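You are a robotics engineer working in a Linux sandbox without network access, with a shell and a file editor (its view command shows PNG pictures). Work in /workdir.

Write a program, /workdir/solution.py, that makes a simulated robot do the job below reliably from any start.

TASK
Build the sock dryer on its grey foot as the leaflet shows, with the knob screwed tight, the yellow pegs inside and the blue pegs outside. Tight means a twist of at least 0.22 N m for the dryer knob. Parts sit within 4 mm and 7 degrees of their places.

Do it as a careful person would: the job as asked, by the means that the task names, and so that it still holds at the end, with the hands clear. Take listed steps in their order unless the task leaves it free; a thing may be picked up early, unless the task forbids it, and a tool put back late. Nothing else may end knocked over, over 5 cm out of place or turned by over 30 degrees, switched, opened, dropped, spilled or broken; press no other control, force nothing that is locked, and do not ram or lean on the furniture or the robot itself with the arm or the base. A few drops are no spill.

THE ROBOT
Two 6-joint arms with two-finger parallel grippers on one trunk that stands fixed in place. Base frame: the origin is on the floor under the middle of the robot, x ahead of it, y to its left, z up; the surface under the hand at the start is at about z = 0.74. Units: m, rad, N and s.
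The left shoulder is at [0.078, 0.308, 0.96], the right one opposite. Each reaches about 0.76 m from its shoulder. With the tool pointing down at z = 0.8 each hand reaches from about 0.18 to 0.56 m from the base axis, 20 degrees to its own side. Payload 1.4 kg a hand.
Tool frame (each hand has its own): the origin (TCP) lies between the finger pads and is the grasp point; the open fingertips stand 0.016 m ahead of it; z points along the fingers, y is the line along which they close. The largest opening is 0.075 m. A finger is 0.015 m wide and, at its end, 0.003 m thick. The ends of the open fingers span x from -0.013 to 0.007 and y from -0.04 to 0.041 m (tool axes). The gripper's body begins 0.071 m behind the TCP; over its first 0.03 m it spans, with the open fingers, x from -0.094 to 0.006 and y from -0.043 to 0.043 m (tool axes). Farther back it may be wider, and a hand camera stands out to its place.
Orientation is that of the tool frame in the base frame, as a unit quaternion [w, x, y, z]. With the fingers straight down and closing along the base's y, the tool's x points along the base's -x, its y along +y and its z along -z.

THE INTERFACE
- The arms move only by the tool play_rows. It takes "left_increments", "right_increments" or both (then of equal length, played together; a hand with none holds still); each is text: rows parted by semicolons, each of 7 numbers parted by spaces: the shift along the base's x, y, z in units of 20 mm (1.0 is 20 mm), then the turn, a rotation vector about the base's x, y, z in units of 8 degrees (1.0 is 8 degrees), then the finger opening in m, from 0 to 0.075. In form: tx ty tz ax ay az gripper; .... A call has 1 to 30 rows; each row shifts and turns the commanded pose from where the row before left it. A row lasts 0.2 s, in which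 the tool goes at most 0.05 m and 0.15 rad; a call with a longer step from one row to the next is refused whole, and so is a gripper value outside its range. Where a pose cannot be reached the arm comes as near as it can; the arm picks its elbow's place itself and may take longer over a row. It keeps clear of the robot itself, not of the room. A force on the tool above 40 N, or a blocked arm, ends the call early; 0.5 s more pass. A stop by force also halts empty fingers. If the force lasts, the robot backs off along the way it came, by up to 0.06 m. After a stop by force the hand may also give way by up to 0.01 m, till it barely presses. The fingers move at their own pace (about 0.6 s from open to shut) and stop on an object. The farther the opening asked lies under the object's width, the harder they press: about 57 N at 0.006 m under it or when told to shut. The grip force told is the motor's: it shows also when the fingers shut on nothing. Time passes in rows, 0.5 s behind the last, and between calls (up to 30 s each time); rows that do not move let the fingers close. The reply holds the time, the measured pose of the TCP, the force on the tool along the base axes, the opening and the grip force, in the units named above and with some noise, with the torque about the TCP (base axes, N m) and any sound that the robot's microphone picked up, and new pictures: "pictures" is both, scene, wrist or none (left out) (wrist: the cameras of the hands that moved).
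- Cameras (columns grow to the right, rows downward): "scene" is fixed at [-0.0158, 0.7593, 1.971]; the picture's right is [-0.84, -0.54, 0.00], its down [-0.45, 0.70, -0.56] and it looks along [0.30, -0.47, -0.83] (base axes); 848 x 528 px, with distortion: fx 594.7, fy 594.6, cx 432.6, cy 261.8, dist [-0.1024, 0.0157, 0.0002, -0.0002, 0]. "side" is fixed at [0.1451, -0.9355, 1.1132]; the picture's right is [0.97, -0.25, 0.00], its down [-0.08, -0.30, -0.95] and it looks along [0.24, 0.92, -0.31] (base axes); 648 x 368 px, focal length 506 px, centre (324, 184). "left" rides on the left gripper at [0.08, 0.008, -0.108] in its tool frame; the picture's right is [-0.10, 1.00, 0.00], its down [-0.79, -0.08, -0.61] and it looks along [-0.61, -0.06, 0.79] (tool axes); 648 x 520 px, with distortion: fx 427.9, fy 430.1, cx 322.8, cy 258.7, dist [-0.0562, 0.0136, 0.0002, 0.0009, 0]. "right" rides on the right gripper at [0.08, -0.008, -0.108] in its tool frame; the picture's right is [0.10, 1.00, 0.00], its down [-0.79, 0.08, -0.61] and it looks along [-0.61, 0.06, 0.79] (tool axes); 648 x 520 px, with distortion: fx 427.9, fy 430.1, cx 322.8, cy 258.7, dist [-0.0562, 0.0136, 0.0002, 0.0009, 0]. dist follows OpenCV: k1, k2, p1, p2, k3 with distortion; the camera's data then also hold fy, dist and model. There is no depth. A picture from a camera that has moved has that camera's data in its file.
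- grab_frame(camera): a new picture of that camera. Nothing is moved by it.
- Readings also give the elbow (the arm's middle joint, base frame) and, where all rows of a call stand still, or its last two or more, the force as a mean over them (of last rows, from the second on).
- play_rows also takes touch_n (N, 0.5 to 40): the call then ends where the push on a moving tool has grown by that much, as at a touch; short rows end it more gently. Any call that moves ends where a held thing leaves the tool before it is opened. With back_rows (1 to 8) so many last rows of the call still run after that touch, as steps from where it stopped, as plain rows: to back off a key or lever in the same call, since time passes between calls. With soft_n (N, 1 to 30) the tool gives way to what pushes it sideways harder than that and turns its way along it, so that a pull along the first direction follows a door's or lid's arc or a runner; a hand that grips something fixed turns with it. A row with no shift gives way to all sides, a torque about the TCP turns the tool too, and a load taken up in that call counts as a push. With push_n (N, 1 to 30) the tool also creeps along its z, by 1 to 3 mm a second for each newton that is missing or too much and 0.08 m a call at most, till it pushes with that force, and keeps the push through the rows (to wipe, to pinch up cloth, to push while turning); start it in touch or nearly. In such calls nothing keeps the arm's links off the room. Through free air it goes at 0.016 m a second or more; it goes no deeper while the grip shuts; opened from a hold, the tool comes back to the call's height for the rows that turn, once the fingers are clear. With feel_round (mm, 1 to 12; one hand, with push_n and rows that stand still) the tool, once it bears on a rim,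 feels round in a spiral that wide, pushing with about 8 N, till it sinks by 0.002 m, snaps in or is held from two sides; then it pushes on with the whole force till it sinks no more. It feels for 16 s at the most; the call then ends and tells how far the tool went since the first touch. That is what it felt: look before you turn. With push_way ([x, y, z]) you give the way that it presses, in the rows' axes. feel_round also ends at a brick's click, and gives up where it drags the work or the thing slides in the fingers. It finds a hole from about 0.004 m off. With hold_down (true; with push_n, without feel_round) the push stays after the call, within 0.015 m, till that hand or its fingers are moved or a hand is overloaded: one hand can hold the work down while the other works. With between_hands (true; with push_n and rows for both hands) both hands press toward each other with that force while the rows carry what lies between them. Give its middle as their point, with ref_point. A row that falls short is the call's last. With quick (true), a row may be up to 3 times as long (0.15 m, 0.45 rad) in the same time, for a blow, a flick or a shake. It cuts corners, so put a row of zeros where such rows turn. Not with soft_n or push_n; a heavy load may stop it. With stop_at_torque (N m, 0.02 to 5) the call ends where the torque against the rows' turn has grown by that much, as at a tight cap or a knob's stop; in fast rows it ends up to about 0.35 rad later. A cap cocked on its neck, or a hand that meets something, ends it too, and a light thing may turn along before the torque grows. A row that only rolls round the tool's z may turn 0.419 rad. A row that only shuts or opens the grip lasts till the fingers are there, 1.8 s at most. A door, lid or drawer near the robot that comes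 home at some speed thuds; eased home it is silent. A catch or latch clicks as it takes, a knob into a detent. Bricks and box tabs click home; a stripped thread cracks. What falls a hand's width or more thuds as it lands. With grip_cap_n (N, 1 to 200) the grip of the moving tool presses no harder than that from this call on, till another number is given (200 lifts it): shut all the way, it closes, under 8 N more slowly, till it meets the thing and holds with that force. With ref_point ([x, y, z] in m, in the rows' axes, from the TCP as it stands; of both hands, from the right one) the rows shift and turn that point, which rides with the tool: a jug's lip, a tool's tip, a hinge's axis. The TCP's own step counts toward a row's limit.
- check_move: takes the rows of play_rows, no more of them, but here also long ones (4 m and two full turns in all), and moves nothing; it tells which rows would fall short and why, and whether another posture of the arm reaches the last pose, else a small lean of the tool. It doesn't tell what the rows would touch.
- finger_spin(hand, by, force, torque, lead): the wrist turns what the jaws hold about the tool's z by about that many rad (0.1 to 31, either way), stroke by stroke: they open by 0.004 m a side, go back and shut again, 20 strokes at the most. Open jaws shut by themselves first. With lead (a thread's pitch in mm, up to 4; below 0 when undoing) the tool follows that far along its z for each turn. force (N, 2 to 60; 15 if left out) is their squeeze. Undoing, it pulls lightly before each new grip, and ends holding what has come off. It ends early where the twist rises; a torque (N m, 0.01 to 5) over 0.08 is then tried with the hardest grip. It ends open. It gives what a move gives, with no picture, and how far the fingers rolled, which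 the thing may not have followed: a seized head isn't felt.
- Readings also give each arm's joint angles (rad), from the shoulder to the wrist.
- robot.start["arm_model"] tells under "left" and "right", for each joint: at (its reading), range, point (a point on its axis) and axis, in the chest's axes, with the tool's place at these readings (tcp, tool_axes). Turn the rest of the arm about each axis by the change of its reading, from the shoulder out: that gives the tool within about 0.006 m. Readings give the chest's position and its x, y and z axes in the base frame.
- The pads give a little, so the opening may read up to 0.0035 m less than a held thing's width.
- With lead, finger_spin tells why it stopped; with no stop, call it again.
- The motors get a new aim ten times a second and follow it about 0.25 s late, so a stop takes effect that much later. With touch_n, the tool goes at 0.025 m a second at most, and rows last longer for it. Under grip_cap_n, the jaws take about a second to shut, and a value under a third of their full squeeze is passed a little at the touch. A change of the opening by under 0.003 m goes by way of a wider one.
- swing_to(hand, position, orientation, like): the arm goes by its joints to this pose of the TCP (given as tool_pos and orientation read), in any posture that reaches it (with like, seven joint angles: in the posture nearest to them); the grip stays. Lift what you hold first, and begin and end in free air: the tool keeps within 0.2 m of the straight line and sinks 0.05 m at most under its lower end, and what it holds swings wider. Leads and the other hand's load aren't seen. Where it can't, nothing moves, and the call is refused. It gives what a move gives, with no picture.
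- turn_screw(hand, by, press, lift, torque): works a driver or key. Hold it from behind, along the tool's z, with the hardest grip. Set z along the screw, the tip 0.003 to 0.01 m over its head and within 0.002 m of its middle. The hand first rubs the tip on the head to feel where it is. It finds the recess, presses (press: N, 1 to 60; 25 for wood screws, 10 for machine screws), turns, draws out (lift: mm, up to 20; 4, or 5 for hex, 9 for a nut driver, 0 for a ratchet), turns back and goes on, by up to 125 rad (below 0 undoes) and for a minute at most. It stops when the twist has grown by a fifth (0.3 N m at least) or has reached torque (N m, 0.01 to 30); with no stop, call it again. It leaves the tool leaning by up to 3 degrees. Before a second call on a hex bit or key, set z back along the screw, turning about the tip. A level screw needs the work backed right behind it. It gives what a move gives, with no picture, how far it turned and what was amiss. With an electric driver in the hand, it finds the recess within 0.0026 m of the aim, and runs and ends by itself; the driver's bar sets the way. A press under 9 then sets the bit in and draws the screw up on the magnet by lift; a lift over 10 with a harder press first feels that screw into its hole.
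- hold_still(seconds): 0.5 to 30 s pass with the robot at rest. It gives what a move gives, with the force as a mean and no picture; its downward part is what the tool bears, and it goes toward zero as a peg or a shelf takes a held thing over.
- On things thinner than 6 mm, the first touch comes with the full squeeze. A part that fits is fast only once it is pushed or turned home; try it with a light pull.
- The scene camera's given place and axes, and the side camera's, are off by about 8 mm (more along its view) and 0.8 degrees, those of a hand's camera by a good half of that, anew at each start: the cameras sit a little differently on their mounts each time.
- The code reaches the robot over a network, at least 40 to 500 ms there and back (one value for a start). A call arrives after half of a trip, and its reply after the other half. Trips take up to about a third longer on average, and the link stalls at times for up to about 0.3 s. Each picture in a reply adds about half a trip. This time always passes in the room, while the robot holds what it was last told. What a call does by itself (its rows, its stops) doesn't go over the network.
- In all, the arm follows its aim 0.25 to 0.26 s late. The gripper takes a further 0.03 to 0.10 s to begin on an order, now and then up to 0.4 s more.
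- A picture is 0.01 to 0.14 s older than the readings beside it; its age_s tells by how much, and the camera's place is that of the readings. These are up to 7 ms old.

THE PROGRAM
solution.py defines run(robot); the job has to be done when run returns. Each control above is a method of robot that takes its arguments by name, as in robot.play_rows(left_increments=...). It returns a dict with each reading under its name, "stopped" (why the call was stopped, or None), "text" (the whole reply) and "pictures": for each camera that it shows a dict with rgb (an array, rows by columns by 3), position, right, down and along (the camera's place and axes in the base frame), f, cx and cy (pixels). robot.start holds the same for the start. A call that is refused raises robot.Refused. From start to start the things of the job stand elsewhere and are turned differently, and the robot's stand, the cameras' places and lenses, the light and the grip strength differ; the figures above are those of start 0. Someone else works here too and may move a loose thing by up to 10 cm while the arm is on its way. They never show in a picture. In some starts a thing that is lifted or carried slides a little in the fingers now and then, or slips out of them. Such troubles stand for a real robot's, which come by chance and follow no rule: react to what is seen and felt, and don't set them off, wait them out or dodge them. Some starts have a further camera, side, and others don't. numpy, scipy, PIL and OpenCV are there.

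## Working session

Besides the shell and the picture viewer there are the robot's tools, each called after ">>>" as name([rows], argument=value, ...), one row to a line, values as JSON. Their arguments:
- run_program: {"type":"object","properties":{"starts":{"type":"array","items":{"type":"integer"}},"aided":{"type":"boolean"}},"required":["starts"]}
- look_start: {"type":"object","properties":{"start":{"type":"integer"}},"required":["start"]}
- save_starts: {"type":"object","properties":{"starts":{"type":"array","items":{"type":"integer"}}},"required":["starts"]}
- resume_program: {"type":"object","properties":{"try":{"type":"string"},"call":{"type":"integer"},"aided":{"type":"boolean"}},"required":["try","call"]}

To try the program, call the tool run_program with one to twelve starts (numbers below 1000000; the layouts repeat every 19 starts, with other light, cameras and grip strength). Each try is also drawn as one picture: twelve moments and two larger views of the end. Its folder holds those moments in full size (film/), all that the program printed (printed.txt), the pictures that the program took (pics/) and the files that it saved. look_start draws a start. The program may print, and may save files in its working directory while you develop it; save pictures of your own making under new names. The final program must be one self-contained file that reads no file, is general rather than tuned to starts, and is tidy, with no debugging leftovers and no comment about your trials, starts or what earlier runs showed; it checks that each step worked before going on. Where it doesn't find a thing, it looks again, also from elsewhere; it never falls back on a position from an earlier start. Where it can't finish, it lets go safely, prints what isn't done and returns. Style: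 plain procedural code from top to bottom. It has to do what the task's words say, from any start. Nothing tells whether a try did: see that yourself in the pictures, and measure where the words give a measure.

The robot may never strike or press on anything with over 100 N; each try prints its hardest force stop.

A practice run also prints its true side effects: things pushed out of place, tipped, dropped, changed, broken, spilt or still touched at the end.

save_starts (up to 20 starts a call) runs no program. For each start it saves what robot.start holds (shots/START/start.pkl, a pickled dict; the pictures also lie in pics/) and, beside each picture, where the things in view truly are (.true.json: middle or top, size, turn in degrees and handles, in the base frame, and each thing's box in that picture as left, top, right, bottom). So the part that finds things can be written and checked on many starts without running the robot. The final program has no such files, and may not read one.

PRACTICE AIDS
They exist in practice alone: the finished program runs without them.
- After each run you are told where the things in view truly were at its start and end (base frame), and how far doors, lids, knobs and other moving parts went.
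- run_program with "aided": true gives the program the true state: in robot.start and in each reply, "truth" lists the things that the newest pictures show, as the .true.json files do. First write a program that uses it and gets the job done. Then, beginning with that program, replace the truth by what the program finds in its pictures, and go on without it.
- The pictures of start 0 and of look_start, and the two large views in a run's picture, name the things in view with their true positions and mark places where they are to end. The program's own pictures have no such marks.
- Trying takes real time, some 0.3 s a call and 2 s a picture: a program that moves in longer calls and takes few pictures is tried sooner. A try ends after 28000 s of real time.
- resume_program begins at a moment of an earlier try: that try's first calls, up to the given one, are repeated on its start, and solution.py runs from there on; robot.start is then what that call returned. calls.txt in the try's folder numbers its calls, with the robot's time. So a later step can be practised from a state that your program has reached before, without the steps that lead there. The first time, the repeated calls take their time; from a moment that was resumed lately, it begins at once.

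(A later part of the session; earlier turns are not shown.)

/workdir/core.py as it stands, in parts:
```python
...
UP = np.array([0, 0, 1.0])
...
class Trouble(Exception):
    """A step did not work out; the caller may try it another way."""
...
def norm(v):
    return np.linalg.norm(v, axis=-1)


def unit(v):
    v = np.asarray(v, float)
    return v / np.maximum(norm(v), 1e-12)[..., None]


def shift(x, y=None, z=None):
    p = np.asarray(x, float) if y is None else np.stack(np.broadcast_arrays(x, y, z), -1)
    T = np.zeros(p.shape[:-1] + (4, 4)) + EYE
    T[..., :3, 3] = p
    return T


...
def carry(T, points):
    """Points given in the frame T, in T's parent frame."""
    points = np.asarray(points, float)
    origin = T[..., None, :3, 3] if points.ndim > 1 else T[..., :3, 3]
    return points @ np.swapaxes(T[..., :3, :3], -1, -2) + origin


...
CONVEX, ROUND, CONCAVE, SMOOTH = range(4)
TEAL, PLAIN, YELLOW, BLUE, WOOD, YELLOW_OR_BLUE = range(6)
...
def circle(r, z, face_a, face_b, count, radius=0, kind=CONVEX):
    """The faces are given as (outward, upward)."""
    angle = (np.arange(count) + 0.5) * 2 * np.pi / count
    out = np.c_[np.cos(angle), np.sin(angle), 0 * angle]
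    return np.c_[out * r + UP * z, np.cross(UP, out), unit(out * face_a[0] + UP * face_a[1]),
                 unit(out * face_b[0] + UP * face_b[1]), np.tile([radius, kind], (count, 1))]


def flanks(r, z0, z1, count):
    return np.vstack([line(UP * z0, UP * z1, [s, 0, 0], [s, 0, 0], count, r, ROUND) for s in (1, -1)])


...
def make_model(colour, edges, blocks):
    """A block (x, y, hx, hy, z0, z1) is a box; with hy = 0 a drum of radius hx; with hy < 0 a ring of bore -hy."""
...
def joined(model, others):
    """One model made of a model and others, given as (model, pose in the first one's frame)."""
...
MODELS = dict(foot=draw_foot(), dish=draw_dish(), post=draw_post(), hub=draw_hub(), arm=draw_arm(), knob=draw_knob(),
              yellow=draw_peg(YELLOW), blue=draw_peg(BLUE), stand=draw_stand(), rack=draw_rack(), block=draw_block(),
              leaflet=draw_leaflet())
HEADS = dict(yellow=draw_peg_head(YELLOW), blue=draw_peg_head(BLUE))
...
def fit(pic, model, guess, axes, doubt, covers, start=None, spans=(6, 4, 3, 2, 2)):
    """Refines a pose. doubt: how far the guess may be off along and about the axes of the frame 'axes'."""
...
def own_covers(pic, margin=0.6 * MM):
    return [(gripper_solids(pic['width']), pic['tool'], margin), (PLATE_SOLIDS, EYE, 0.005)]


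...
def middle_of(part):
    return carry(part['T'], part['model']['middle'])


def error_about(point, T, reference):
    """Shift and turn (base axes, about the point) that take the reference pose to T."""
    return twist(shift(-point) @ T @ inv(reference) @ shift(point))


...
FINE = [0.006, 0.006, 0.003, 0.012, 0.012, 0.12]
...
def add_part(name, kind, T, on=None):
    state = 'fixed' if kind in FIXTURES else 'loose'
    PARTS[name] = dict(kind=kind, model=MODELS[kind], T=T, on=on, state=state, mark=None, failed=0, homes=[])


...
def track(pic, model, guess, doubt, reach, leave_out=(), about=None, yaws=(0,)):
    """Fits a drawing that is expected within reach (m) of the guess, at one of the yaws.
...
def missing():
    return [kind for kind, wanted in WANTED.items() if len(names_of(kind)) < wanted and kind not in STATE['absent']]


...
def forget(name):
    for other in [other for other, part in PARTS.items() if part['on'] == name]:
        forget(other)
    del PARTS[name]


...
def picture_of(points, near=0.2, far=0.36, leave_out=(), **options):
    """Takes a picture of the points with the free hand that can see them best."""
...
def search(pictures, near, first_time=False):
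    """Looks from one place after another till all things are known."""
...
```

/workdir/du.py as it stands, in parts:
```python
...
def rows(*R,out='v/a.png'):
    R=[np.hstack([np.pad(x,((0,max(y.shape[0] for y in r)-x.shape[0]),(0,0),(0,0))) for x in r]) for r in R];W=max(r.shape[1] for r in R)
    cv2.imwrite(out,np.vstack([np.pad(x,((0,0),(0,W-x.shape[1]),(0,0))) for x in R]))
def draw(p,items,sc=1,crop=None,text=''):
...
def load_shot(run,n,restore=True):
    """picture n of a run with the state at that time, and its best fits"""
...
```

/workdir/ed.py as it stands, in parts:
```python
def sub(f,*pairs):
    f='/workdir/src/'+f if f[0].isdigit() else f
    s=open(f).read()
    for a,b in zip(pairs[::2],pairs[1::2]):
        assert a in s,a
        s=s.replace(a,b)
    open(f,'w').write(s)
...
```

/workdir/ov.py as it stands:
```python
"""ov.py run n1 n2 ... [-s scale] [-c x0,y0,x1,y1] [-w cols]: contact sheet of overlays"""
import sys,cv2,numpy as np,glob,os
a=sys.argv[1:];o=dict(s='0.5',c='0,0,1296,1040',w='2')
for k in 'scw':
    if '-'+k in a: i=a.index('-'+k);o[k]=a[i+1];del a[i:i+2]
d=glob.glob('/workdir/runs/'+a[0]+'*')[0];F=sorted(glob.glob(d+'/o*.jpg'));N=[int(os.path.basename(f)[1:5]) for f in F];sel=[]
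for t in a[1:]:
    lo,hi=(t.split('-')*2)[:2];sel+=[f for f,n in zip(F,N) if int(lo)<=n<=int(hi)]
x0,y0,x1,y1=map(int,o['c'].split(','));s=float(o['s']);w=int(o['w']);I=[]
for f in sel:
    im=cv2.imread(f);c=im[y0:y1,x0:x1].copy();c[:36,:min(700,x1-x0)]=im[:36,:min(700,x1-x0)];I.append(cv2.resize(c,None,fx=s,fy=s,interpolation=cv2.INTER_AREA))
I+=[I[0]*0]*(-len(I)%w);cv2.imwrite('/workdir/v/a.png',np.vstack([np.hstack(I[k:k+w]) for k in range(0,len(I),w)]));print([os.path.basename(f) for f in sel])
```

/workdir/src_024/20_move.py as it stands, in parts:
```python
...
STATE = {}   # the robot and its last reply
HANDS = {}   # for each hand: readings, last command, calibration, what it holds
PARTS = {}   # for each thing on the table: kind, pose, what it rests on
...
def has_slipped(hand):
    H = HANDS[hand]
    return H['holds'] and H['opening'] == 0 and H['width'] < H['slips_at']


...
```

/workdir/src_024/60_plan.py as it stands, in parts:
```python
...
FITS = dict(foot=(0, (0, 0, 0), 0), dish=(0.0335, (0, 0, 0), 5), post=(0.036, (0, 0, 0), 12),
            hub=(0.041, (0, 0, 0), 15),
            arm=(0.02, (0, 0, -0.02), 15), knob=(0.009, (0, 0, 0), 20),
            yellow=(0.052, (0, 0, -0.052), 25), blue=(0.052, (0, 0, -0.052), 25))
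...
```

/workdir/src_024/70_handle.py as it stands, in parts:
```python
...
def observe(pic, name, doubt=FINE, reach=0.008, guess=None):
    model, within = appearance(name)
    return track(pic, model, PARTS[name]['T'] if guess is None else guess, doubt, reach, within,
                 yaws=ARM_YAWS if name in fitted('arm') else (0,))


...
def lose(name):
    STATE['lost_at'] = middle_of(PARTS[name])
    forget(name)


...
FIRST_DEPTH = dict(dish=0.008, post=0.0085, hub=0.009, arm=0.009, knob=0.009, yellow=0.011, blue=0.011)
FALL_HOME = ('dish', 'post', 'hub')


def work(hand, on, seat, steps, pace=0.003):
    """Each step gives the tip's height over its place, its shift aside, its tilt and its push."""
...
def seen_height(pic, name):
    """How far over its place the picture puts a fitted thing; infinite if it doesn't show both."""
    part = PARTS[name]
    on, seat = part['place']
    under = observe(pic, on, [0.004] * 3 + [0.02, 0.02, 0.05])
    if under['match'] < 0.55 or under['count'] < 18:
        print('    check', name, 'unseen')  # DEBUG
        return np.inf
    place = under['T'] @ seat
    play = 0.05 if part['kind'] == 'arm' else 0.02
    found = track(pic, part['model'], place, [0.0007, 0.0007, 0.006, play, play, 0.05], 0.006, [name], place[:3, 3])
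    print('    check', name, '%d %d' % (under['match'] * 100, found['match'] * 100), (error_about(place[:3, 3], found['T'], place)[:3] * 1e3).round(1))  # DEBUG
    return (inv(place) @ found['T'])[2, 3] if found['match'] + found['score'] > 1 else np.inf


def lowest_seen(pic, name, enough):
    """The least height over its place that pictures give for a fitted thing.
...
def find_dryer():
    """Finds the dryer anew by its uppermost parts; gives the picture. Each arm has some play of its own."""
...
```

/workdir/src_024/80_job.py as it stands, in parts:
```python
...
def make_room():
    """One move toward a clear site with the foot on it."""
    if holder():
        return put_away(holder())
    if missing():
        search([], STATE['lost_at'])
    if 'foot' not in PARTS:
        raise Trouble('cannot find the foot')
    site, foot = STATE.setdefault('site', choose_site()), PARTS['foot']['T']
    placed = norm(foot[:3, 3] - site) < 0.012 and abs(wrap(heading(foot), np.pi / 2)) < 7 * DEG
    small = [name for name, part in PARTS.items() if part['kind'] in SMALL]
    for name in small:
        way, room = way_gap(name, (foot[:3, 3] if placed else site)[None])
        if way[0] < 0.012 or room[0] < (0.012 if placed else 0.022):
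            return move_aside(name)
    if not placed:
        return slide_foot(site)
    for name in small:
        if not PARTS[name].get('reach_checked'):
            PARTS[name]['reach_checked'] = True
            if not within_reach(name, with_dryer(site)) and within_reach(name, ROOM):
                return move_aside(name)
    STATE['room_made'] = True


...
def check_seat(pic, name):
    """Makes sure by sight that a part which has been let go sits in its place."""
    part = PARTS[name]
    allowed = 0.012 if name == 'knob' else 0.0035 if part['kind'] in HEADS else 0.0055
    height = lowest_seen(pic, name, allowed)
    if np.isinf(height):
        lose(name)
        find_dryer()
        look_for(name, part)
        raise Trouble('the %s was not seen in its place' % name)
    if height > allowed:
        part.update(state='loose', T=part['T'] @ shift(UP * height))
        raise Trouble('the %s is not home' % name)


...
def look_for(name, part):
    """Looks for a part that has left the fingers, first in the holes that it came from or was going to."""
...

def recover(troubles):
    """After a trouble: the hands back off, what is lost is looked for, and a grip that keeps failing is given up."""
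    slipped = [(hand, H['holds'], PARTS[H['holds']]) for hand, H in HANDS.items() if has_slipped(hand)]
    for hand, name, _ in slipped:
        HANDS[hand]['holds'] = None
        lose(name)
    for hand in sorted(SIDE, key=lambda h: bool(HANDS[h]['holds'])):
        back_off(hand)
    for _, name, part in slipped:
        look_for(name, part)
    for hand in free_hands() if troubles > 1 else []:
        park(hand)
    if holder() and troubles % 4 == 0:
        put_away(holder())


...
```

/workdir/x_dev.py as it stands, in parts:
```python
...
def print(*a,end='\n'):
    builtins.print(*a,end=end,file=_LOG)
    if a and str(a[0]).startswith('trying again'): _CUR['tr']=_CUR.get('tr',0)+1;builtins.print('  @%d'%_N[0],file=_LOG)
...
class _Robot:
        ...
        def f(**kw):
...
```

```bash
cd /workdir && cat runs/02[1-4]_*/printed.txt | grep "trying again" | sed 's/[0-9]//g' | sort | uniq -c | sort -rn | head -40; grep -l "no way to move" runs/0[12]*/printed.txt; grep -n "lost_at\|look_for\|lose(" src/*.py
```

```text
     19 trying again: no knob at hand
      9 trying again: could not grip the yellow
      8 trying again: the arm sits otherwise in the fingers than thought
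      7 trying again: cannot see the stand
      3 trying again: the arm is not where it was
      2 trying again: the yellow lies otherwise than thought
      2 trying again: the stand is not where it was
      2 trying again: the hub is not where it was
      2 trying again: the foot is not where it was
      1 trying again: the post does not go in
      1 trying again: the place of the post is not where it was
      1 trying again: the knob was not seen in its place
      1 trying again: the knob is not where it was
      1 trying again: the knob is not tight yet
      1 trying again: the arm lies otherwise than thought
      1 trying again: could not grip the arm
src/20_move.py:70:    STATE.update(robot=robot, sightings=[], absent=[], lost_at=np.array([0.35, 0, 0]), random=np.random.default_rng(1))
src/50_find.py:399:    search([place_camera(pic) for pic in pictures], STATE['lost_at'], True)
src/70_handle.py:71:    lose(name)
src/70_handle.py:73:    search([whole, pic], STATE['lost_at'])
src/70_handle.py:120:def lose(name):
src/70_handle.py:121:    STATE['lost_at'] = middle_of(PARTS[name])
src/70_handle.py:726:            lose('knob')
src/80_job.py:151:        search([], STATE['lost_at'])
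src/80_job.py:184:        search([], STATE['lost_at'])
src/80_job.py:205:        lose(name)
src/80_job.py:207:        look_for(name, part)
src/80_job.py:268:def look_for(name, part):
src/80_job.py:271:        if on in PARTS and norm(carry(T, part['model']['middle']) - STATE['lost_at']) < 0.09:
src/80_job.py:283:    search([], STATE['lost_at'])
src/80_job.py:291:        lose(name)
src/80_job.py:295:        look_for(name, part)
```

```bash
cd /workdir && grep -n -B3 -A3 "knob is not where" runs/024_start105/log.txt | cut -c1-150; sed -n 130,175p src/15_models.py
```

```text
1-== step the foot call 15 pics 12 cpu 42
2-aside knob left 0.9
3-not found so far: knob
4:trying again: the knob is not where it was
5-  @44
6-aside knob left 0.8
7:trying again: the knob is not where it was
8-  @68
9-aside knob left 0.8
10-  SLID knob [  4.   0.  -2.  -0. -10.   0.] 85
11-aside knob right 0.8
12-not found so far: knob
13:trying again: the knob is not where it was
14-  @116
15-aside knob left 0.8
16-  SLID knob [  3.   0.   1.  -0. -13.  -0.] 91
17:trying again: the knob is not where it was
18-  @161
19-== step dish 1 call 185 pics 70 cpu 158
20-take dish left 0.3
    pockets += [hole((0, s * 18.1), 4.9, 3.9, 22, count=4) for s in (1, -1)]
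    body = [circle(28, 22, (1, 0), (0, 1), 56), circle(28, 0, (1, 0), (0, -1), 56), flanks(28, 0, 22, 7)]
    bore = [hole((0, 0), 6.25, 6.25, 22), hole((0, 0), 6.25, 6.25, 0, -1)]
    return make_model(TEAL, body + bore + pockets, [(0, 0, 28, 0, 0, 22)])


def draw_arm():
    """The origin is where the tenon leaves the bar; x runs outward along the bar."""
    edges = [column([(1.7, 2.4, -20), (3.6, 4.45, -15.7), (3.6, 4.45, 0)], (2, 6), bottom=2)]
    for z, up in ((0, -1), (10, 1)):
        edges += [line([-4, s * 9, z], [99, s * 9, z], UP * up, [0, s, 0], 26) for s in (1, -1)]
        edges += [line([x, -6, z], [x, 6, z], UP * up, [s, 0, 0], 5) for x, s in ((-7, -1), (102, 1))]
        edges += [hole((x * 1000, 0), 8.37, 4.91, z, up) for x in SLOTS]
    edges += [line([x, k * 6, 0], [x, k * 6, 10], [s, 0, 0], [0, k, 0], 4, 3) for x, s in ((-4, -1), (99, 1))
              for k in (1, -1)]
    return make_model(PLAIN, edges, [(47.5, 0, 53.7, 9, 0, 10), (0, 0, 3.6, 4.45, -19, 0)])


def draw_knob():
    dome = np.array([(18.8, 13), (13, 16.4), (6, 17.7), (0, 18)])
    faces = np.diff(dome, axis=0)[:, ::-1] * [1, -1]
    edges = [circle(19.6, 0, (1, 0), (0, -1), 44), circle(4.4, 0, (-1, 0), (0, -1), 56), flanks(19.6, 0, 10, 6),
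             circle(18.8, 10, (1, 0), (1, 0.5), 30, kind=CONCAVE),
             circle(*dome[0], (1, 0), faces[0], 56), circle(*dome[1], *faces[:2], 44, kind=SMOOTH),
             circle(*dome[2], *faces[1:], 22, kind=SMOOTH)]
    model = make_model(TEAL, edges, [(0, 0, 19.5, 0, 0, 10), (0, 0, 18.2, 0, 10, 13), (0, 0, 7, 0, 13, 17)])
    model['solids'][2] = hull([way * r + UP * (z - 0.2) for r, z in dome
                               for way in turn(2, np.arange(16) * np.pi / 8)[:, :3, 0]])
    return dict(model, bored=True)


def draw_peg_head(colour):
    return make_model(colour, [column([(11.25, 6.9, 0), (11.25, 6.9, 12)], (4,), 6, 6, 2.5)],
                      [(0, 0, 10.4, 6.1, 0.8, 11.2)])


def draw_peg(colour):
    """The origin is in the middle of the head's underside; x runs along the head."""
    edges = [draw_peg_head(colour)['edges'][:, :14] / [MM, MM, MM, *[1] * 9, MM, 1],
             column([(2.9, 3.95, -52), (5.6, 3.95, -43.5), (7.7, 4, -11)], (5, 14), bottom=6),
             column([(7.7, 4.25, -11), (7.7, 4.25, 0)], (4,))]
    edges += [line([-4.8, s * 4.25, -11], [4.8, s * 4.25, -11], [0, s, 0], -UP, 6) for s in (1, -1)]
    return make_model(colour, edges, [(0, 0, 10.4, 6.1, 0.8, 11.2), (0, 0, 7.5, 3.9, -14, 1),
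                                      (0, 0, 5.5, 3.9, -43, -14),
                                      (0, 0, 2.8, 3.9, -52, -43)])
```

```bash
cd /workdir && cat > e6.py <<'E'
from ed import sub
sub('src/20_move.py',"""    STATE.update(robot=robot, sightings=[], absent=[], lost_at=np.array([0.35, 0, 0]), random=np.random.default_rng(1))
""","""    STATE.update(robot=robot, sightings=[], absent=[], lost=(None, None), lost_at=np.array([0.35, 0, 0]),
                 random=np.random.default_rng(1))
""")
sub('src/70_handle.py',"""    search([whole, pic], STATE['lost_at'])
""","""    look_for_lost([whole, pic])
""","""    STATE['lost_at'] = middle_of(PARTS[name])
    forget(name)
""","""    STATE.update(lost=(name, PARTS[name]), lost_at=middle_of(PARTS[name]))
    forget(name)


def look_in_hole(name, part, on, T, seat):
    \"\"\"Looks whether a lost part sits in a hole; till the picture tells, the hands keep clear as if it did.\"\"\"
    add_part(name, part['kind'], T, on)
    try:
        pic = picture_of(carry(T, part['model']['edges'][::3, :3]), 0.2, 0.32, [on, name])
    finally:
        forget(name)
    found = max((track(pic, part['model'], T @ shift(UP * height), [0.004] * 3 + [0.03] * 3, 0.012)
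                 for height in np.arange(0, FITS[part['kind']][0], 0.012)), key=lambda f: f['evidence'])
    if found['score'] > 0.6 and found['count'] > 15:
        add_part(name, part['kind'], found['T'], on)
        PARTS[name]['homes'] = part['homes']
        if seat is not None:
            PARTS[name]['place'] = (on, seat)
            if lowest_seen(pic, name, SEATED[part['kind']]) <= SEATED[part['kind']]:
                PARTS[name]['state'] = 'fitted'


def look_for_lost(pictures=()):
    \"\"\"Looks for what is missing: first in the holes that the part lost last came from or was going to.\"\"\"
    name, part = STATE['lost']
    for on, T, seat in part['homes'] if part else []:
        if on in PARTS and name not in PARTS and part['kind'] in missing():
            T = T if seat is None else PARTS[on]['T'] @ seat
            if norm(carry(T, part['model']['middle']) - STATE['lost_at']) < 0.09:
                look_in_hole(name, part, on, T, seat)
    search(list(pictures), STATE['lost_at'])
""","""FALL_HOME = ('dish', 'post', 'hub')
""","""FALL_HOME = ('dish', 'post', 'hub')
# How high over its place a part may look and still count as fitted; the knob is screwed down afterwards.
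SEATED = dict(dish=0.0055, post=0.0055, hub=0.0055, arm=0.0055, knob=0.012, yellow=0.0035, blue=0.0035)
""","""    under = observe(pic, on, [0.004] * 3 + [0.02, 0.02, 0.05])
    if under['match'] < 0.55 or under['count'] < 18:
""","""    doubt = [0.004] * 3 + [0.02, 0.02, 0.05]
    if name == 'post':   # little of the foot shows, so its dish is fitted with it
        both = joined(MODELS[on], [(MODELS['dish'], PARTS['dish']['place'][1])])
        under = track(pic, both, PARTS[on]['T'], doubt, 0.018, [on, 'dish'])
    else:
        under = observe(pic, on, doubt)
    if under['match'] < 0.55 or under['count'] < (80 if name == 'post' else 18):
""")
s=open('src/80_job.py').read()
a=s.index("def look_for(name, part):");b=s.index("def recover(")
s=s[:a]+s[b:]
open('src/80_job.py','w').write(s)
sub('src/80_job.py',"""    if missing():
        search([], STATE['lost_at'])
""","""    if missing():
        look_for_lost()
""","""        search([], STATE['lost_at'])
        raise Trouble('no %s at hand' % kind)""","""        look_for_lost()
        raise Trouble('no %s at hand' % kind)""",
"""    allowed = 0.012 if name == 'knob' else 0.0035 if part['kind'] in HEADS else 0.0055
    height = lowest_seen(pic, name, allowed)
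    if np.isinf(height):
        lose(name)
        find_dryer()
        look_for(name, part)
        raise Trouble('the %s was not seen in its place' % name)
    if height > allowed:
""","""    height = lowest_seen(pic, name, SEATED[part['kind']])
    if np.isinf(height):
        part['state'] = 'loose'
        find_dryer()
        lose(name)
        look_for_lost()
        raise Trouble('the %s was not seen in its place' % name)
    if height > SEATED[part['kind']]:
""","""    slipped = [(hand, H['holds'], PARTS[H['holds']]) for hand, H in HANDS.items() if has_slipped(hand)]
    for hand, name, _ in slipped:
        HANDS[hand]['holds'] = None
        lose(name)
""","""    slipped = [H for hand, H in HANDS.items() if has_slipped(hand)]
    for H in slipped:
        lose(H['holds'])
        H['holds'] = None
""","""    for _, name, part in slipped:
        look_for(name, part)
""","""    if slipped:
        look_for_lost()
""")
E
python e6.py && python build.py x_dev.py && grep -n "def has_slipped" -A8 src/20_move.py; grep -n "def places_for" -A22 src/60_plan.py; cat x_dev.py | head -80
```

```text
2932 lines
125:def has_slipped(hand):
126-    H = HANDS[hand]
127-    return H['holds'] and H['opening'] == 0 and H['width'] < H['slips_at']
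128-
129-
130-def follow(paths, free=True, **options):
131-    """Follows joint paths, one row a point. In free air it learns how far the joints sag."""
132-    count = max(len(path) for path in paths.values())
133-    plans = {h: commands(h, [*path, *[path[-1]] * (count - len(path))], False) for h, path in paths.items()}
246:def places_for(kind):
247-    """The free places for a part of this kind, as (thing it goes on, its pose in that thing's frame)."""
248-    if kind == 'dish':
249-        return [('foot', shift(UP * 0.0185) @ T) for T in turns(24)]
250-    if kind == 'post':
251-        return [('foot', shift(UP * SOCKET_FLOOR) @ T) for T in turns(4)]
252-    if kind == 'hub':
253-        return [('post', shift(UP * 0.177) @ T) for T in turns(4)]
254-    if kind == 'knob':
255-        return [('hub', shift(UP * 0.032) @ T) for T in turns(24)]
256-    if kind == 'arm':
257-        places = [('hub', T @ shift([0.0181, 0, 0.022])) for T in turns(4)]
258-    else:
259-        places = [(arm, shift([SLOTS[kind == 'blue'], 0, 0.01]) @ T) for arm in fitted('arm') for T in turns(2)]
260-    filled = [PARTS[name]['T'][:3, 3] for name in fitted(kind)]
261-    return [(on, seat) for on, seat in places if all(norm((PARTS[on]['T'] @ seat)[:3, 3] - p) > 0.015 for p in filled)]
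262-
263-
264-def goals_for(kind):
265-    return [PARTS[on]['T'] @ seat for on, seat in places_for(kind)]
import pickle,time,os,traceback,builtins
STOP=None
MAXCALLS=1400
VERBOSE=False
np.set_printoptions(precision=1,suppress=True,linewidth=200)
_TXT=open('texts.txt','w',buffering=1);_LOG=open('log.txt','w',buffering=1);_N=[0];_P=[0];_CUR={}
def print(*a,end='\n'):
    builtins.print(*a,end=end,file=_LOG)
    if a and str(a[0]).startswith('trying again'): _CUR['tr']=_CUR.get('tr',0)+1;builtins.print('  @%d'%_N[0],file=_LOG)
def say(*a): builtins.print(*a);print(*a)
class _Robot:
    def __init__(s,r): s.r=r;s.start=r.start;s.Refused=r.Refused
    def __getattr__(s,k):
        def f(**kw):
            _N[0]+=1;_CUR['n']=_CUR.get('n',0)+1
            if _CUR['n']>MAXCALLS: raise SystemExit('too many calls')
            r=getattr(s.r,k)(**kw)
            builtins.print(_N[0],k,{a:(b.count(';')+1 if 'incr' in a else b) for a,b in kw.items()},r.get('text','')[:1500].replace('\n',' | '),file=_TXT)
            if 'out of reach' in r.get('text',''): print('  [%d %s]'%(_N[0],r['text'].split('out of reach')[1].split('\n')[0][36:]))
            if r.get('stopped'): print('  [%d stopped: %s]'%(_N[0],r['stopped']))
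            for key in r:
                if 'sound' in key and r[key]: print('  [%d %s]'%(_N[0],r[key]))
            if r.get('truth'): _CUR['truth']=r['truth']
            return r
        return f
def _overlay():
    p=_CUR.pop('pic',None)
    if p is None: return
    pickle.dump(dict(pic={a:b for a,b in p.items() if a not in('layers','drawn','rgb','fits','snap')},fits=p.pop('fits',{}),snap=p.pop('snap',None)),open('f%04d.pkl'%p['n'],'wb'))
    im=cv2.resize((255*(p['rgb'][...,::-1]/255.)**0.75).astype(np.uint8),None,fx=2,fy=2,interpolation=cv2.INTER_CUBIC);t=''
    for key,(uv,cr,sc) in p.pop('drawn',{}).items():
        t+=' %s%d'%(key,sc*100)
        for u,c in zip(uv,cr): cv2.circle(im,tuple((((u+.5)*2-.5)*16).astype(int)),16,(0,200,255) if c else (0,0,255),-1,cv2.LINE_AA,4)
    im=im[::-1,::-1].copy();cv2.putText(im,'%d'%p['n']+t,(4,30),0,1,(0,255,255),2);cv2.imwrite('o%04d.jpg'%p['n'],im,[1,88])
_take=take_picture;_fit=fit;_OPEN=[]
def take_picture(hand,pic=None):
    while len(_OPEN)>1: _CUR['pic']=_OPEN.pop(0);_overlay()
    p=_take(hand,pic);p['n']=_N[0];_OPEN.append(p);_P[0]+=1
    p['snap']=({h:{a:b for a,b in v.items() if a not in('lens','prior')} for h,v in HANDS.items()},{n:dict(v,model=None,failed=0) for n,v in PARTS.items()})
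    return p
def fit(pic,model,guess,axes,doubt,covers,start=None,spans=(6,4,3,2,2)):
    f=_fit(pic,model,guess,axes,doubt,covers,start,spans)
    if f['count'] and any(pic is p for p in _OPEN):
        key=next((k for k,m in list(MODELS.items())+list(HEADS.items()) if np.array_equal(m['blocks'],model['blocks'])),'f')[:3]+('' if len(model['blocks'])!=2 or model['colour']!=PLAIN else '%d'%(carry(guess,model['middle'])[:2].sum()*25%10))
        _,_,uv,_,cr=outline(pic,model,f['T'],covers);old=pic.setdefault('fits',{}).get(key)
        if old is None or f['evidence']>old['evidence']:
            pic.setdefault('drawn',{})[key]=(uv,cr,f['match']);pic['fits'][key]=dict(T=f['T'],guess=guess,axes=axes,doubt=doubt,cov=covers,match=f['match'],score=f['score'],count=f['count'],evidence=f['evidence'],n=len(model['edges']))
    return f
def checkpoint(k):
    S={a:b for a,b in STATE.items() if a not in('robot','aligned','reply')};H={h:dict(v,lens={a:b for a,b in v['lens'].items() if a not in('layers','drawn','fits','snap')}) for h,v in HANDS.items()}
    pickle.dump((k,_N[0],S,H,{n:dict(p,model=None) for n,p in PARTS.items()}),open('cp%d.pkl'%_N[0],'wb'));print('== step',k,'call',_N[0],'pics',_P[0],'cpu %.0f'%time.process_time())
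_open=open_steps
def open_steps():
    s=_open();k=s[0][0] if s else 'end'
    if k!=_CUR.get('step') and 'lens' in HANDS['left']: _CUR['step']=k;checkpoint(k)
    if k==STOP: raise SystemExit('stop')
    return s
_run=run
def run(robot):
    try: _run(_Robot(robot))
    except BaseException as e:
        print(traceback.format_exc());say('ended:',repr(e)[:200])
    say('step',_CUR.get('step'),'calls',_N[0],'cpu %.0f'%time.process_time(),'troubles',_CUR.get('tr',0))
    while _OPEN: _CUR['pic']=_OPEN.pop(0);_overlay()
```

```bash
cd /workdir && python - <<'E'
from ed import sub
sub('src/70_handle.py',"""    found = max((track(pic, part['model'], T @ shift(UP * height), [0.004] * 3 + [0.03] * 3, 0.012)
                 for height in np.arange(0, FITS[part['kind']][0], 0.012)), key=lambda f: f['evidence'])
""","""    heights = [0] if seat is None else np.arange(0, FITS[part['kind']][0], 0.012)
    found = max((track(pic, part['model'], T @ shift(UP * height), [0.004] * 3 + [0.03] * 3, 0.012)
                 for height in heights), key=lambda f: f['evidence'])
""")
E
python build.py x_dev.py && cat > t91.py <<'E'
from du import *
import sys
# every post check of the dev runs: old reference against new
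for run in sys.argv[1:]:
  for d in sorted(glob.glob('runs/'+run+'*')):
    if not os.path.exists(d+'/texts.txt'): continue
    r=os.path.basename(d)+'/'
    out=[]
    for f in sorted(glob.glob(d+'/f0*.pkl')):
        D=pickle.load(open(f,'rb'))
        if not D['snap']: continue
        A=D['snap'][1]
        if A.get('post',{}).get('state')=='fitted' and not any(p['state']=='held' for p in A.values()) and A.get('hub',{}).get('state')!='fitted' and len(out)<3:
            n=int(os.path.basename(f)[1:5])
            if not any(k.startswith('foo') or k.startswith('pos') for k in D['fits']) and out: continue
            p,_=load_shot(r,n)
            import io,contextlib
            b=io.StringIO()
            with contextlib.redirect_stdout(b): h=seen_height(p,'post')
            out.append('%d:%.1f(%s)'%(n,h*1000,' '.join(b.getvalue().split()[2:4])))
    print(r,*out,'| was',[l.strip()[11:] for l in open(d+'/log.txt') if 'check post' in l])
E
python t91.py 024 022 2>&1 | cut -c1-220
```

```text
2933 lines
Traceback (most recent call last):
  File "/workdir/t91.py", line 16, in <module>
    p,_=load_shot(r,n)
        ~~~~~~~~~^^^^^
  File "/workdir/du.py", line 106, in load_shot
    d=glob.glob('/workdir/runs/'+run+'*')[0];D=pickle.load(open(f'{d}/f{n:04d}.pkl','rb'))
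                                                           ~~~~^^^^^^^^^^^^^^^^^^^^^^^^^^
NotADirectoryError: [Errno 20] Not a directory: '/workdir/runs/024_start100/f0222.pkl/f0128.pkl'
```

```bash
cd /workdir && sed -i "s#r=os.path.basename(d)+'/'#r=os.path.basename(d)#" t91.py && python t91.py 024 022 2>&1 | cut -c1-220
```

```text
024_start100 128:inf(unseen) 131:1.9(88 88) | was ['unseen', '77 89 [-0.2  0.   2. ]']
024_start101 137:inf(unseen) 139:1.4(92 75) | was ['unseen', '97 78 [-0.  -0.  -0.5]']
024_start102 120:inf(unseen) 123:2.7(83 81) | was ['unseen', '71 81 [0.2 0.  1.9]']
024_start103 159:inf(unseen) 162:2.4(74 65) 164:3.7(88 80) | was ['unseen', 'unseen', 'unseen', 'unseen']
024_start104 110:3.3(83 88) | was ['90 89 [-0.2  0.1  2.3]']
024_start105 247:3.1(82 83) | was ['81 84 [-0.   0.1  1.4]']
024_start94 217:inf(unseen) 220:1.2(88 57) | was ['unseen', '75 85 [-0.1 -0.1  3.2]']
024_start95 148:inf(unseen) 151:2.0(84 83) | was ['unseen', '70 83 [-0.1 -0.4  0.6]']
024_start96 139:inf(unseen) 142:2.9(90 90) | was ['unseen', '88 88 [-0.   0.1  0.5]']
024_start97 132:inf(unseen) 135:2.4(85 76) | was ['unseen', '66 80 [-0.1 -0.6  1.6]']
024_start98 113:3.4(88 90) 116:2.4(93 90) | was ['unseen', '92 90 [-0.1  0.1  2.4]']
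024_start99 156:inf(unseen) 159:3.0(81 81) | was ['unseen', '74 83 [-0.  -0.2  2.4]']
022_start70 131:inf(unseen) 134:3.2(86 82) | was ['unseen', '64 82 [-0.  -0.1  2.4]']
022_start71 124:2.1(91 89) 127:2.0(92 86) | was ['unseen', '96 85 [0.1 0.  1.8]']
022_start72 183:3.0(81 82) 186:1.5(86 88) | was ['unseen', '68 89 [-0.1 -0.2  1.2]']
022_start73 194:inf(unseen) 197:2.4(83 79) | was ['unseen', '70 78 [-0.1  0.1  2.4]']
022_start74 450:1.2(80 93) 453:2.8(87 83) | was ['unseen', '85 87 [0.  0.1 2.4]']
022_start75 148:inf(unseen) 151:2.3(86 86) | was ['unseen', '85 88 [0.  0.1 0.6]']
022_start76 134:inf(unseen) 137:2.5(86 60) 139:3.5(89 86) | was ['unseen', 'unseen', '64 84 [ 0.1  0.3 -0.3]']
022_start77 130:inf(unseen) 133:2.7(85 76) | was ['unseen', '68 81 [-0.   0.   2.4]']
022_start78 137:inf(unseen) 140:3.7(85 92) | was ['unseen', '82 93 [-0.1 -0.1  3.4]']
022_start79 95:3.2(78 88) | was ['90 86 [0.  0.2 1.7]']
022_start80 162:inf(unseen) 165:1.4(89 89) | was ['unseen', '80 90 [-0.1 -0.3 -0.8]']
022_start81 125:inf(unseen) 128:1.3(85 85) | was ['unseen', '69 84 [0.3 0.  1. ]']
```

```bash
cd /workdir && python ov.py 024_start105 16-44 -s 0.3 -w 4
```

```text
['o0018.jpg', 'o0020.jpg', 'o0022.jpg', 'o0024.jpg', 'o0026.jpg', 'o0028.jpg', 'o0030.jpg', 'o0032.jpg', 'o0034.jpg', 'o0036.jpg', 'o0038.jpg', 'o0040.jpg', 'o0042.jpg', 'o0044.jpg']
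```

View /workdir/v/a.png

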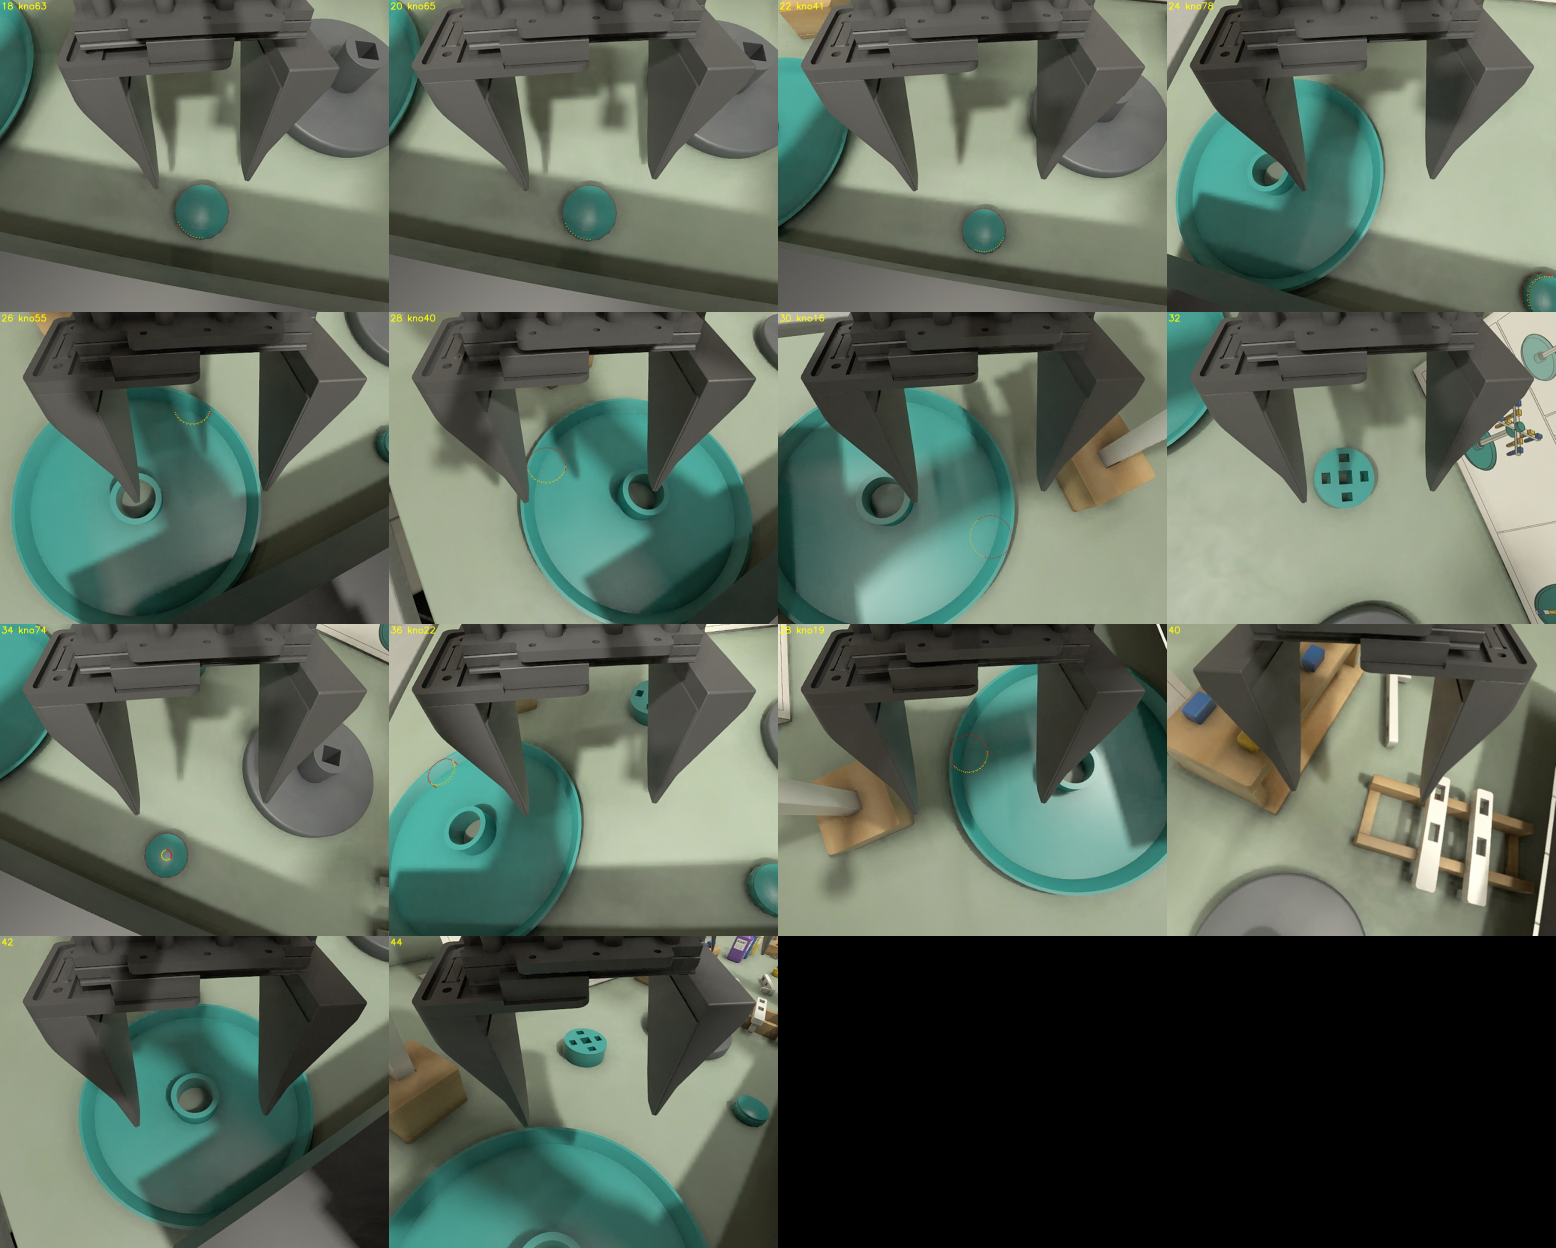

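```bash
cd /workdir && cat > t92.py <<'E'
from du import *
R=[];R2=[]
for run,n in (('024_start105',18),('024_start105',22),('024_start105',34),('024_start105',44),('024_start105',24)):
    p,F=load_shot(run,18)
    T0=PARTS['knob']['T']
    p,F=load_shot(run,n)
    f=track(p,MODELS['knob'],T0,FINE,0.012,['knob'])
    print(n,'%.2f %.2f n%d'%(f['score'],f['match'],f['count']),f['shown'],(error_about(T0[:3,3],f['T'],T0)*[1e3,1e3,1e3,57,57,57]).round(1))
    R.append(draw(p,[(MODELS['knob'],f['T'],own_covers(p))],4,crop=(200,200),text=str(n)))
    q=draw(p,[(dict(MODELS['knob'],edges=MODELS['knob']['edges'][:44:22]),f['T'],[])],4,crop=(200,200),text=str(n))
    R2.append(q)
rows(R[:4],R2[:4])
E
python t92.py
```

```text
18 0.63 0.63 n35 64 [-1.6 -1.3  4.5  0.   0.1 -0. ]
22 0.39 0.39 n22 67 [-0.5  0.3  1.8 -0.   0.  -0. ]
34 0.29 0.29 n16 56 [-2.7 -0.6  0.6  0.   0.  -0. ]
44 0.91 0.92 n69 102 [-0.3  0.6  2.1 -0.1  0.1 -0. ]
24 0.79 0.79 n25 50 [-0.7  1.4 -0.   0.   0.  -0. ]
```

View /workdir/v/a.png

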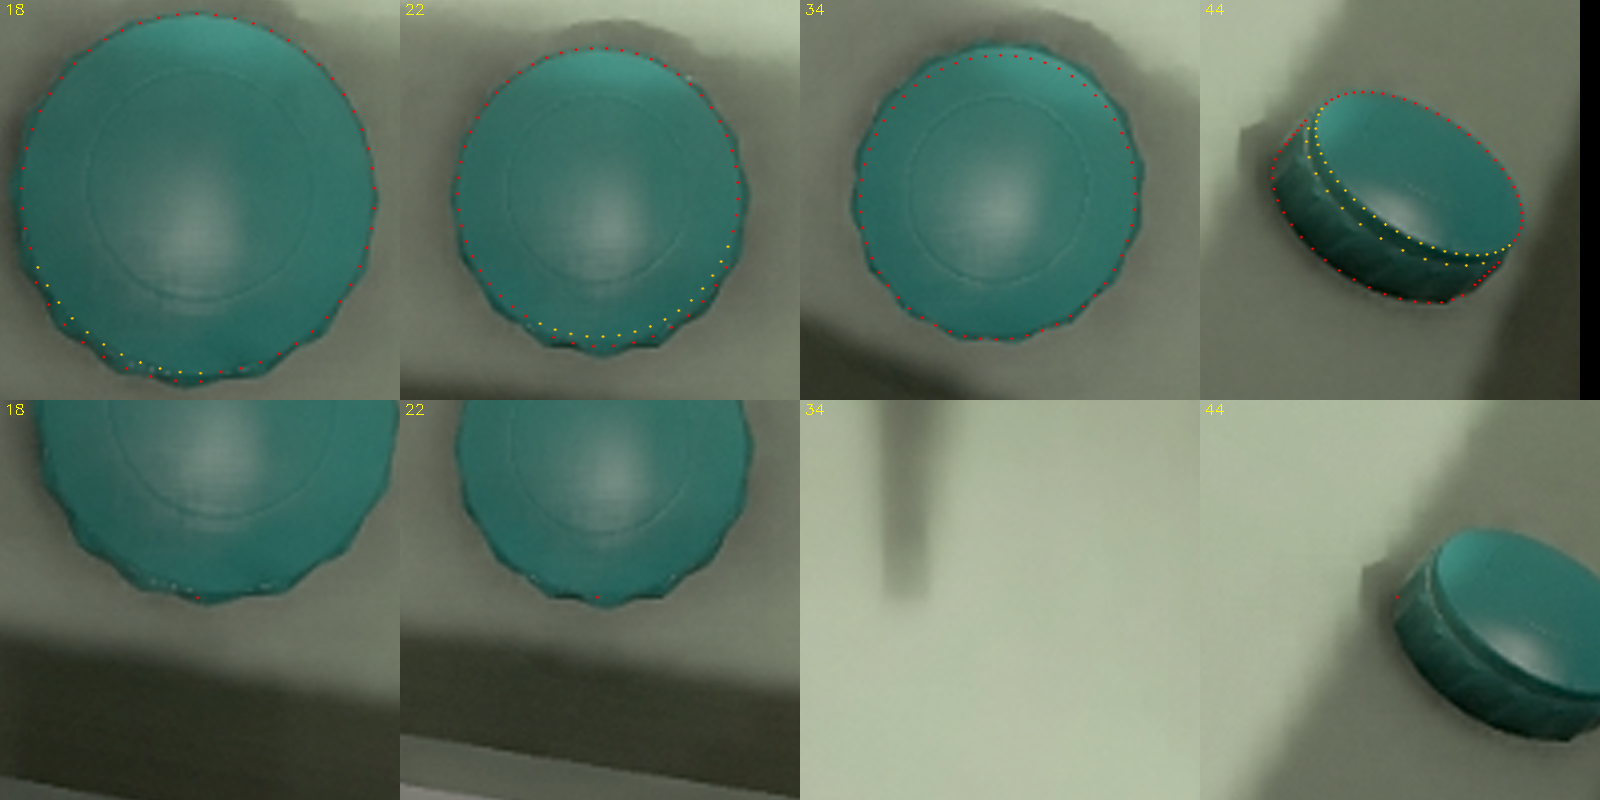

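```bash
cd /workdir && cat > t93.py <<'E'
from du import *
import sys
def knob(rb=19.5,zb=10,slope=0.27,keep=False):
    dome = np.array([(18.8, 13), (13, 16.4), (6, 17.7), (0, 18)])
    faces = np.diff(dome, axis=0)[:, ::-1] * [1, -1]
    edges = [circle(19.6, 0, (1, 0), (0, -1), 44), circle(4.4, 0, (-1, 0), (0, -1), 56), flanks(19.6, 0, 10, 6),
             circle(rb, zb, (1, 0), (1, slope), 44),
             circle(*dome[0], (1, slope), faces[0], 56), circle(*dome[1], *faces[:2], 44, kind=SMOOTH),
             circle(*dome[2], *faces[1:], 22, kind=SMOOTH)]
    if keep: edges.append(circle(18.8, 10, (1, 0), (1, 0.5), 30, kind=CONCAVE))
    model = make_model(TEAL, edges, [(0, 0, 19.5, 0, 0, 10), (0, 0, 18.2, 0, 10, 13), (0, 0, 7, 0, 13, 17)])
    model['solids']=MODELS['knob']['solids']
    return dict(model, bored=True)
V=dict(old=MODELS['knob'],a=knob(),b=knob(19.7,10,.3),c=knob(19.7,9,.22),d=knob(19.9,9,.27))
res=[]
for d in sorted(glob.glob('runs/024*')):
    r=os.path.basename(d)
    for f in sorted(glob.glob(d+'/f0*.pkl')):
        D=pickle.load(open(f,'rb'));k=D['fits'].get('kno');n=int(os.path.basename(f)[1:5])
        if not k or n<16 or k['T'][2,2]<0.5: continue
        A=D['snap'][1]
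        if 'knob' not in A and k['match']<.6 and not (r.endswith('105') and n in(22,34)): continue
        p,_=load_shot(r,n)
        el=-unit(k['T'][:3,3]-p['T'][:3,3])@k['T'][:3,2]
        row=[];Ts=[]
        for m in V.values():
            g=fit(p,m,k['guess'],k['axes'],k['doubt'],k['cov'],k['T'],(4,3,2,2));row.append(g['score']);Ts.append(g['T'])
        sight=unit(k['T'][:3,3]-p['T'][:3,3])
        e=[(T[:3,3]-Ts[0][:3,3]) for T in Ts[1:]]
        res.append((A.get('knob',{}).get('state','none'),np.degrees(np.arcsin(el)),row,[norm(x-sight*(x@sight))*1e3 for x in e],[x@sight*1e3 for x in e]))
for st in('loose','none','held','fitted'):
    for lo,hi in((-90,35),(35,55),(55,70),(70,80),(80,91)):
        S=[r for r in res if r[0]==st and lo<=r[1]<hi]
        if S: print(st,lo,len(S),'score',np.mean([r[2] for r in S],0),'min',np.min([r[2] for r in S],0),'side',np.median([r[3] for r in S],0),'along',np.median([r[4] for r in S],0))
E
python t93.py
```

```text
loose -90 10 score [0.84 0.81 0.8  0.83 0.83] min [0.4  0.36 0.37 0.59 0.62] side [0.02 0.01 0.03 0.03] along [-0.03 -0.04 -0.12 -0.04]
loose 35 18 score [0.82 0.83 0.81 0.78 0.79] min [0.54 0.67 0.63 0.51 0.49] side [0.03 0.03 0.02 0.02] along [0.09 0.09 0.03 0.02]
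loose 55 9 score [0.78 0.77 0.75 0.75 0.75] min [0.54 0.53 0.53 0.49 0.5 ] side [0.06 0.08 0.03 0.02] along [0.36 0.47 0.17 0.24]
loose 70 1 score [0.5  0.51 0.52 0.49 0.51] min [0.5  0.51 0.52 0.49 0.51] side [0.5  0.55 0.42 0.66] along [-0.65 -0.09 -0.09 -0.56]
loose 80 10 score [0.61 0.72 0.71 0.72 0.69] min [0.39 0.53 0.55 0.54 0.56] side [0.12 0.18 0.13 0.19] along [-0.14  0.84  0.07  1.27]
none 35 3 score [0.81 0.8  0.78 0.78 0.76] min [0.65 0.61 0.54 0.61 0.54] side [0.22 0.18 0.03 0.04] along [-0.19 -0.07  0.01  0.04]
none 55 3 score [0.86 0.85 0.82 0.81 0.82] min [0.79 0.74 0.71 0.71 0.75] side [0.12 0.08 0.04 0.04] along [-0.03  0.18  0.06  0.02]
none 70 1 score [0.79 0.81 0.81 0.82 0.8 ] min [0.79 0.81 0.81 0.82 0.8 ] side [0.06 0.06 0.03 0.09] along [-0.09  0.04 -0.26  0.16]
none 80 1 score [0.4  0.7  0.72 0.74 0.72] min [0.4  0.7  0.72 0.74 0.72] side [0.42 0.56 0.43 0.52] along [-2.17 -1.24 -1.9  -0.84]
held -90 50 score [0.68 0.65 0.64 0.64 0.64] min [0.5  0.46 0.46 0.48 0.48] side [0.03 0.02 0.03 0.02] along [0.02 0.03 0.05 0.05]
held 35 16 score [0.72 0.69 0.67 0.68 0.68] min [0.53 0.52 0.5  0.51 0.5 ] side [0.02 0.03 0.02 0.02] along [-0.07 -0.11 -0.02  0.02]
held 55 2 score [0.81 0.77 0.76 0.75 0.76] min [0.77 0.76 0.75 0.71 0.73] side [0.07 0.05 0.02 0.03] along [0.37 0.25 0.11 0.09]
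held 80 2 score [0.88 0.81 0.81 0.81 0.82] min [0.85 0.81 0.8  0.79 0.81] side [0.5  0.99 0.72 0.95] along [1.84 2.91 2.39 3.1 ]
fitted -90 4 score [0.57 0.56 0.54 0.54 0.53] min [0.46 0.45 0.42 0.44 0.42] side [0.03 0.03 0.07 0.07] along [0.01 0.01 0.01 0.03]
fitted 35 19 score [0.62 0.63 0.62 0.59 0.59] min [0.48 0.44 0.41 0.43 0.42] side [0.1  0.06 0.03 0.03] along [-0.02  0.    0.02  0.02]
```

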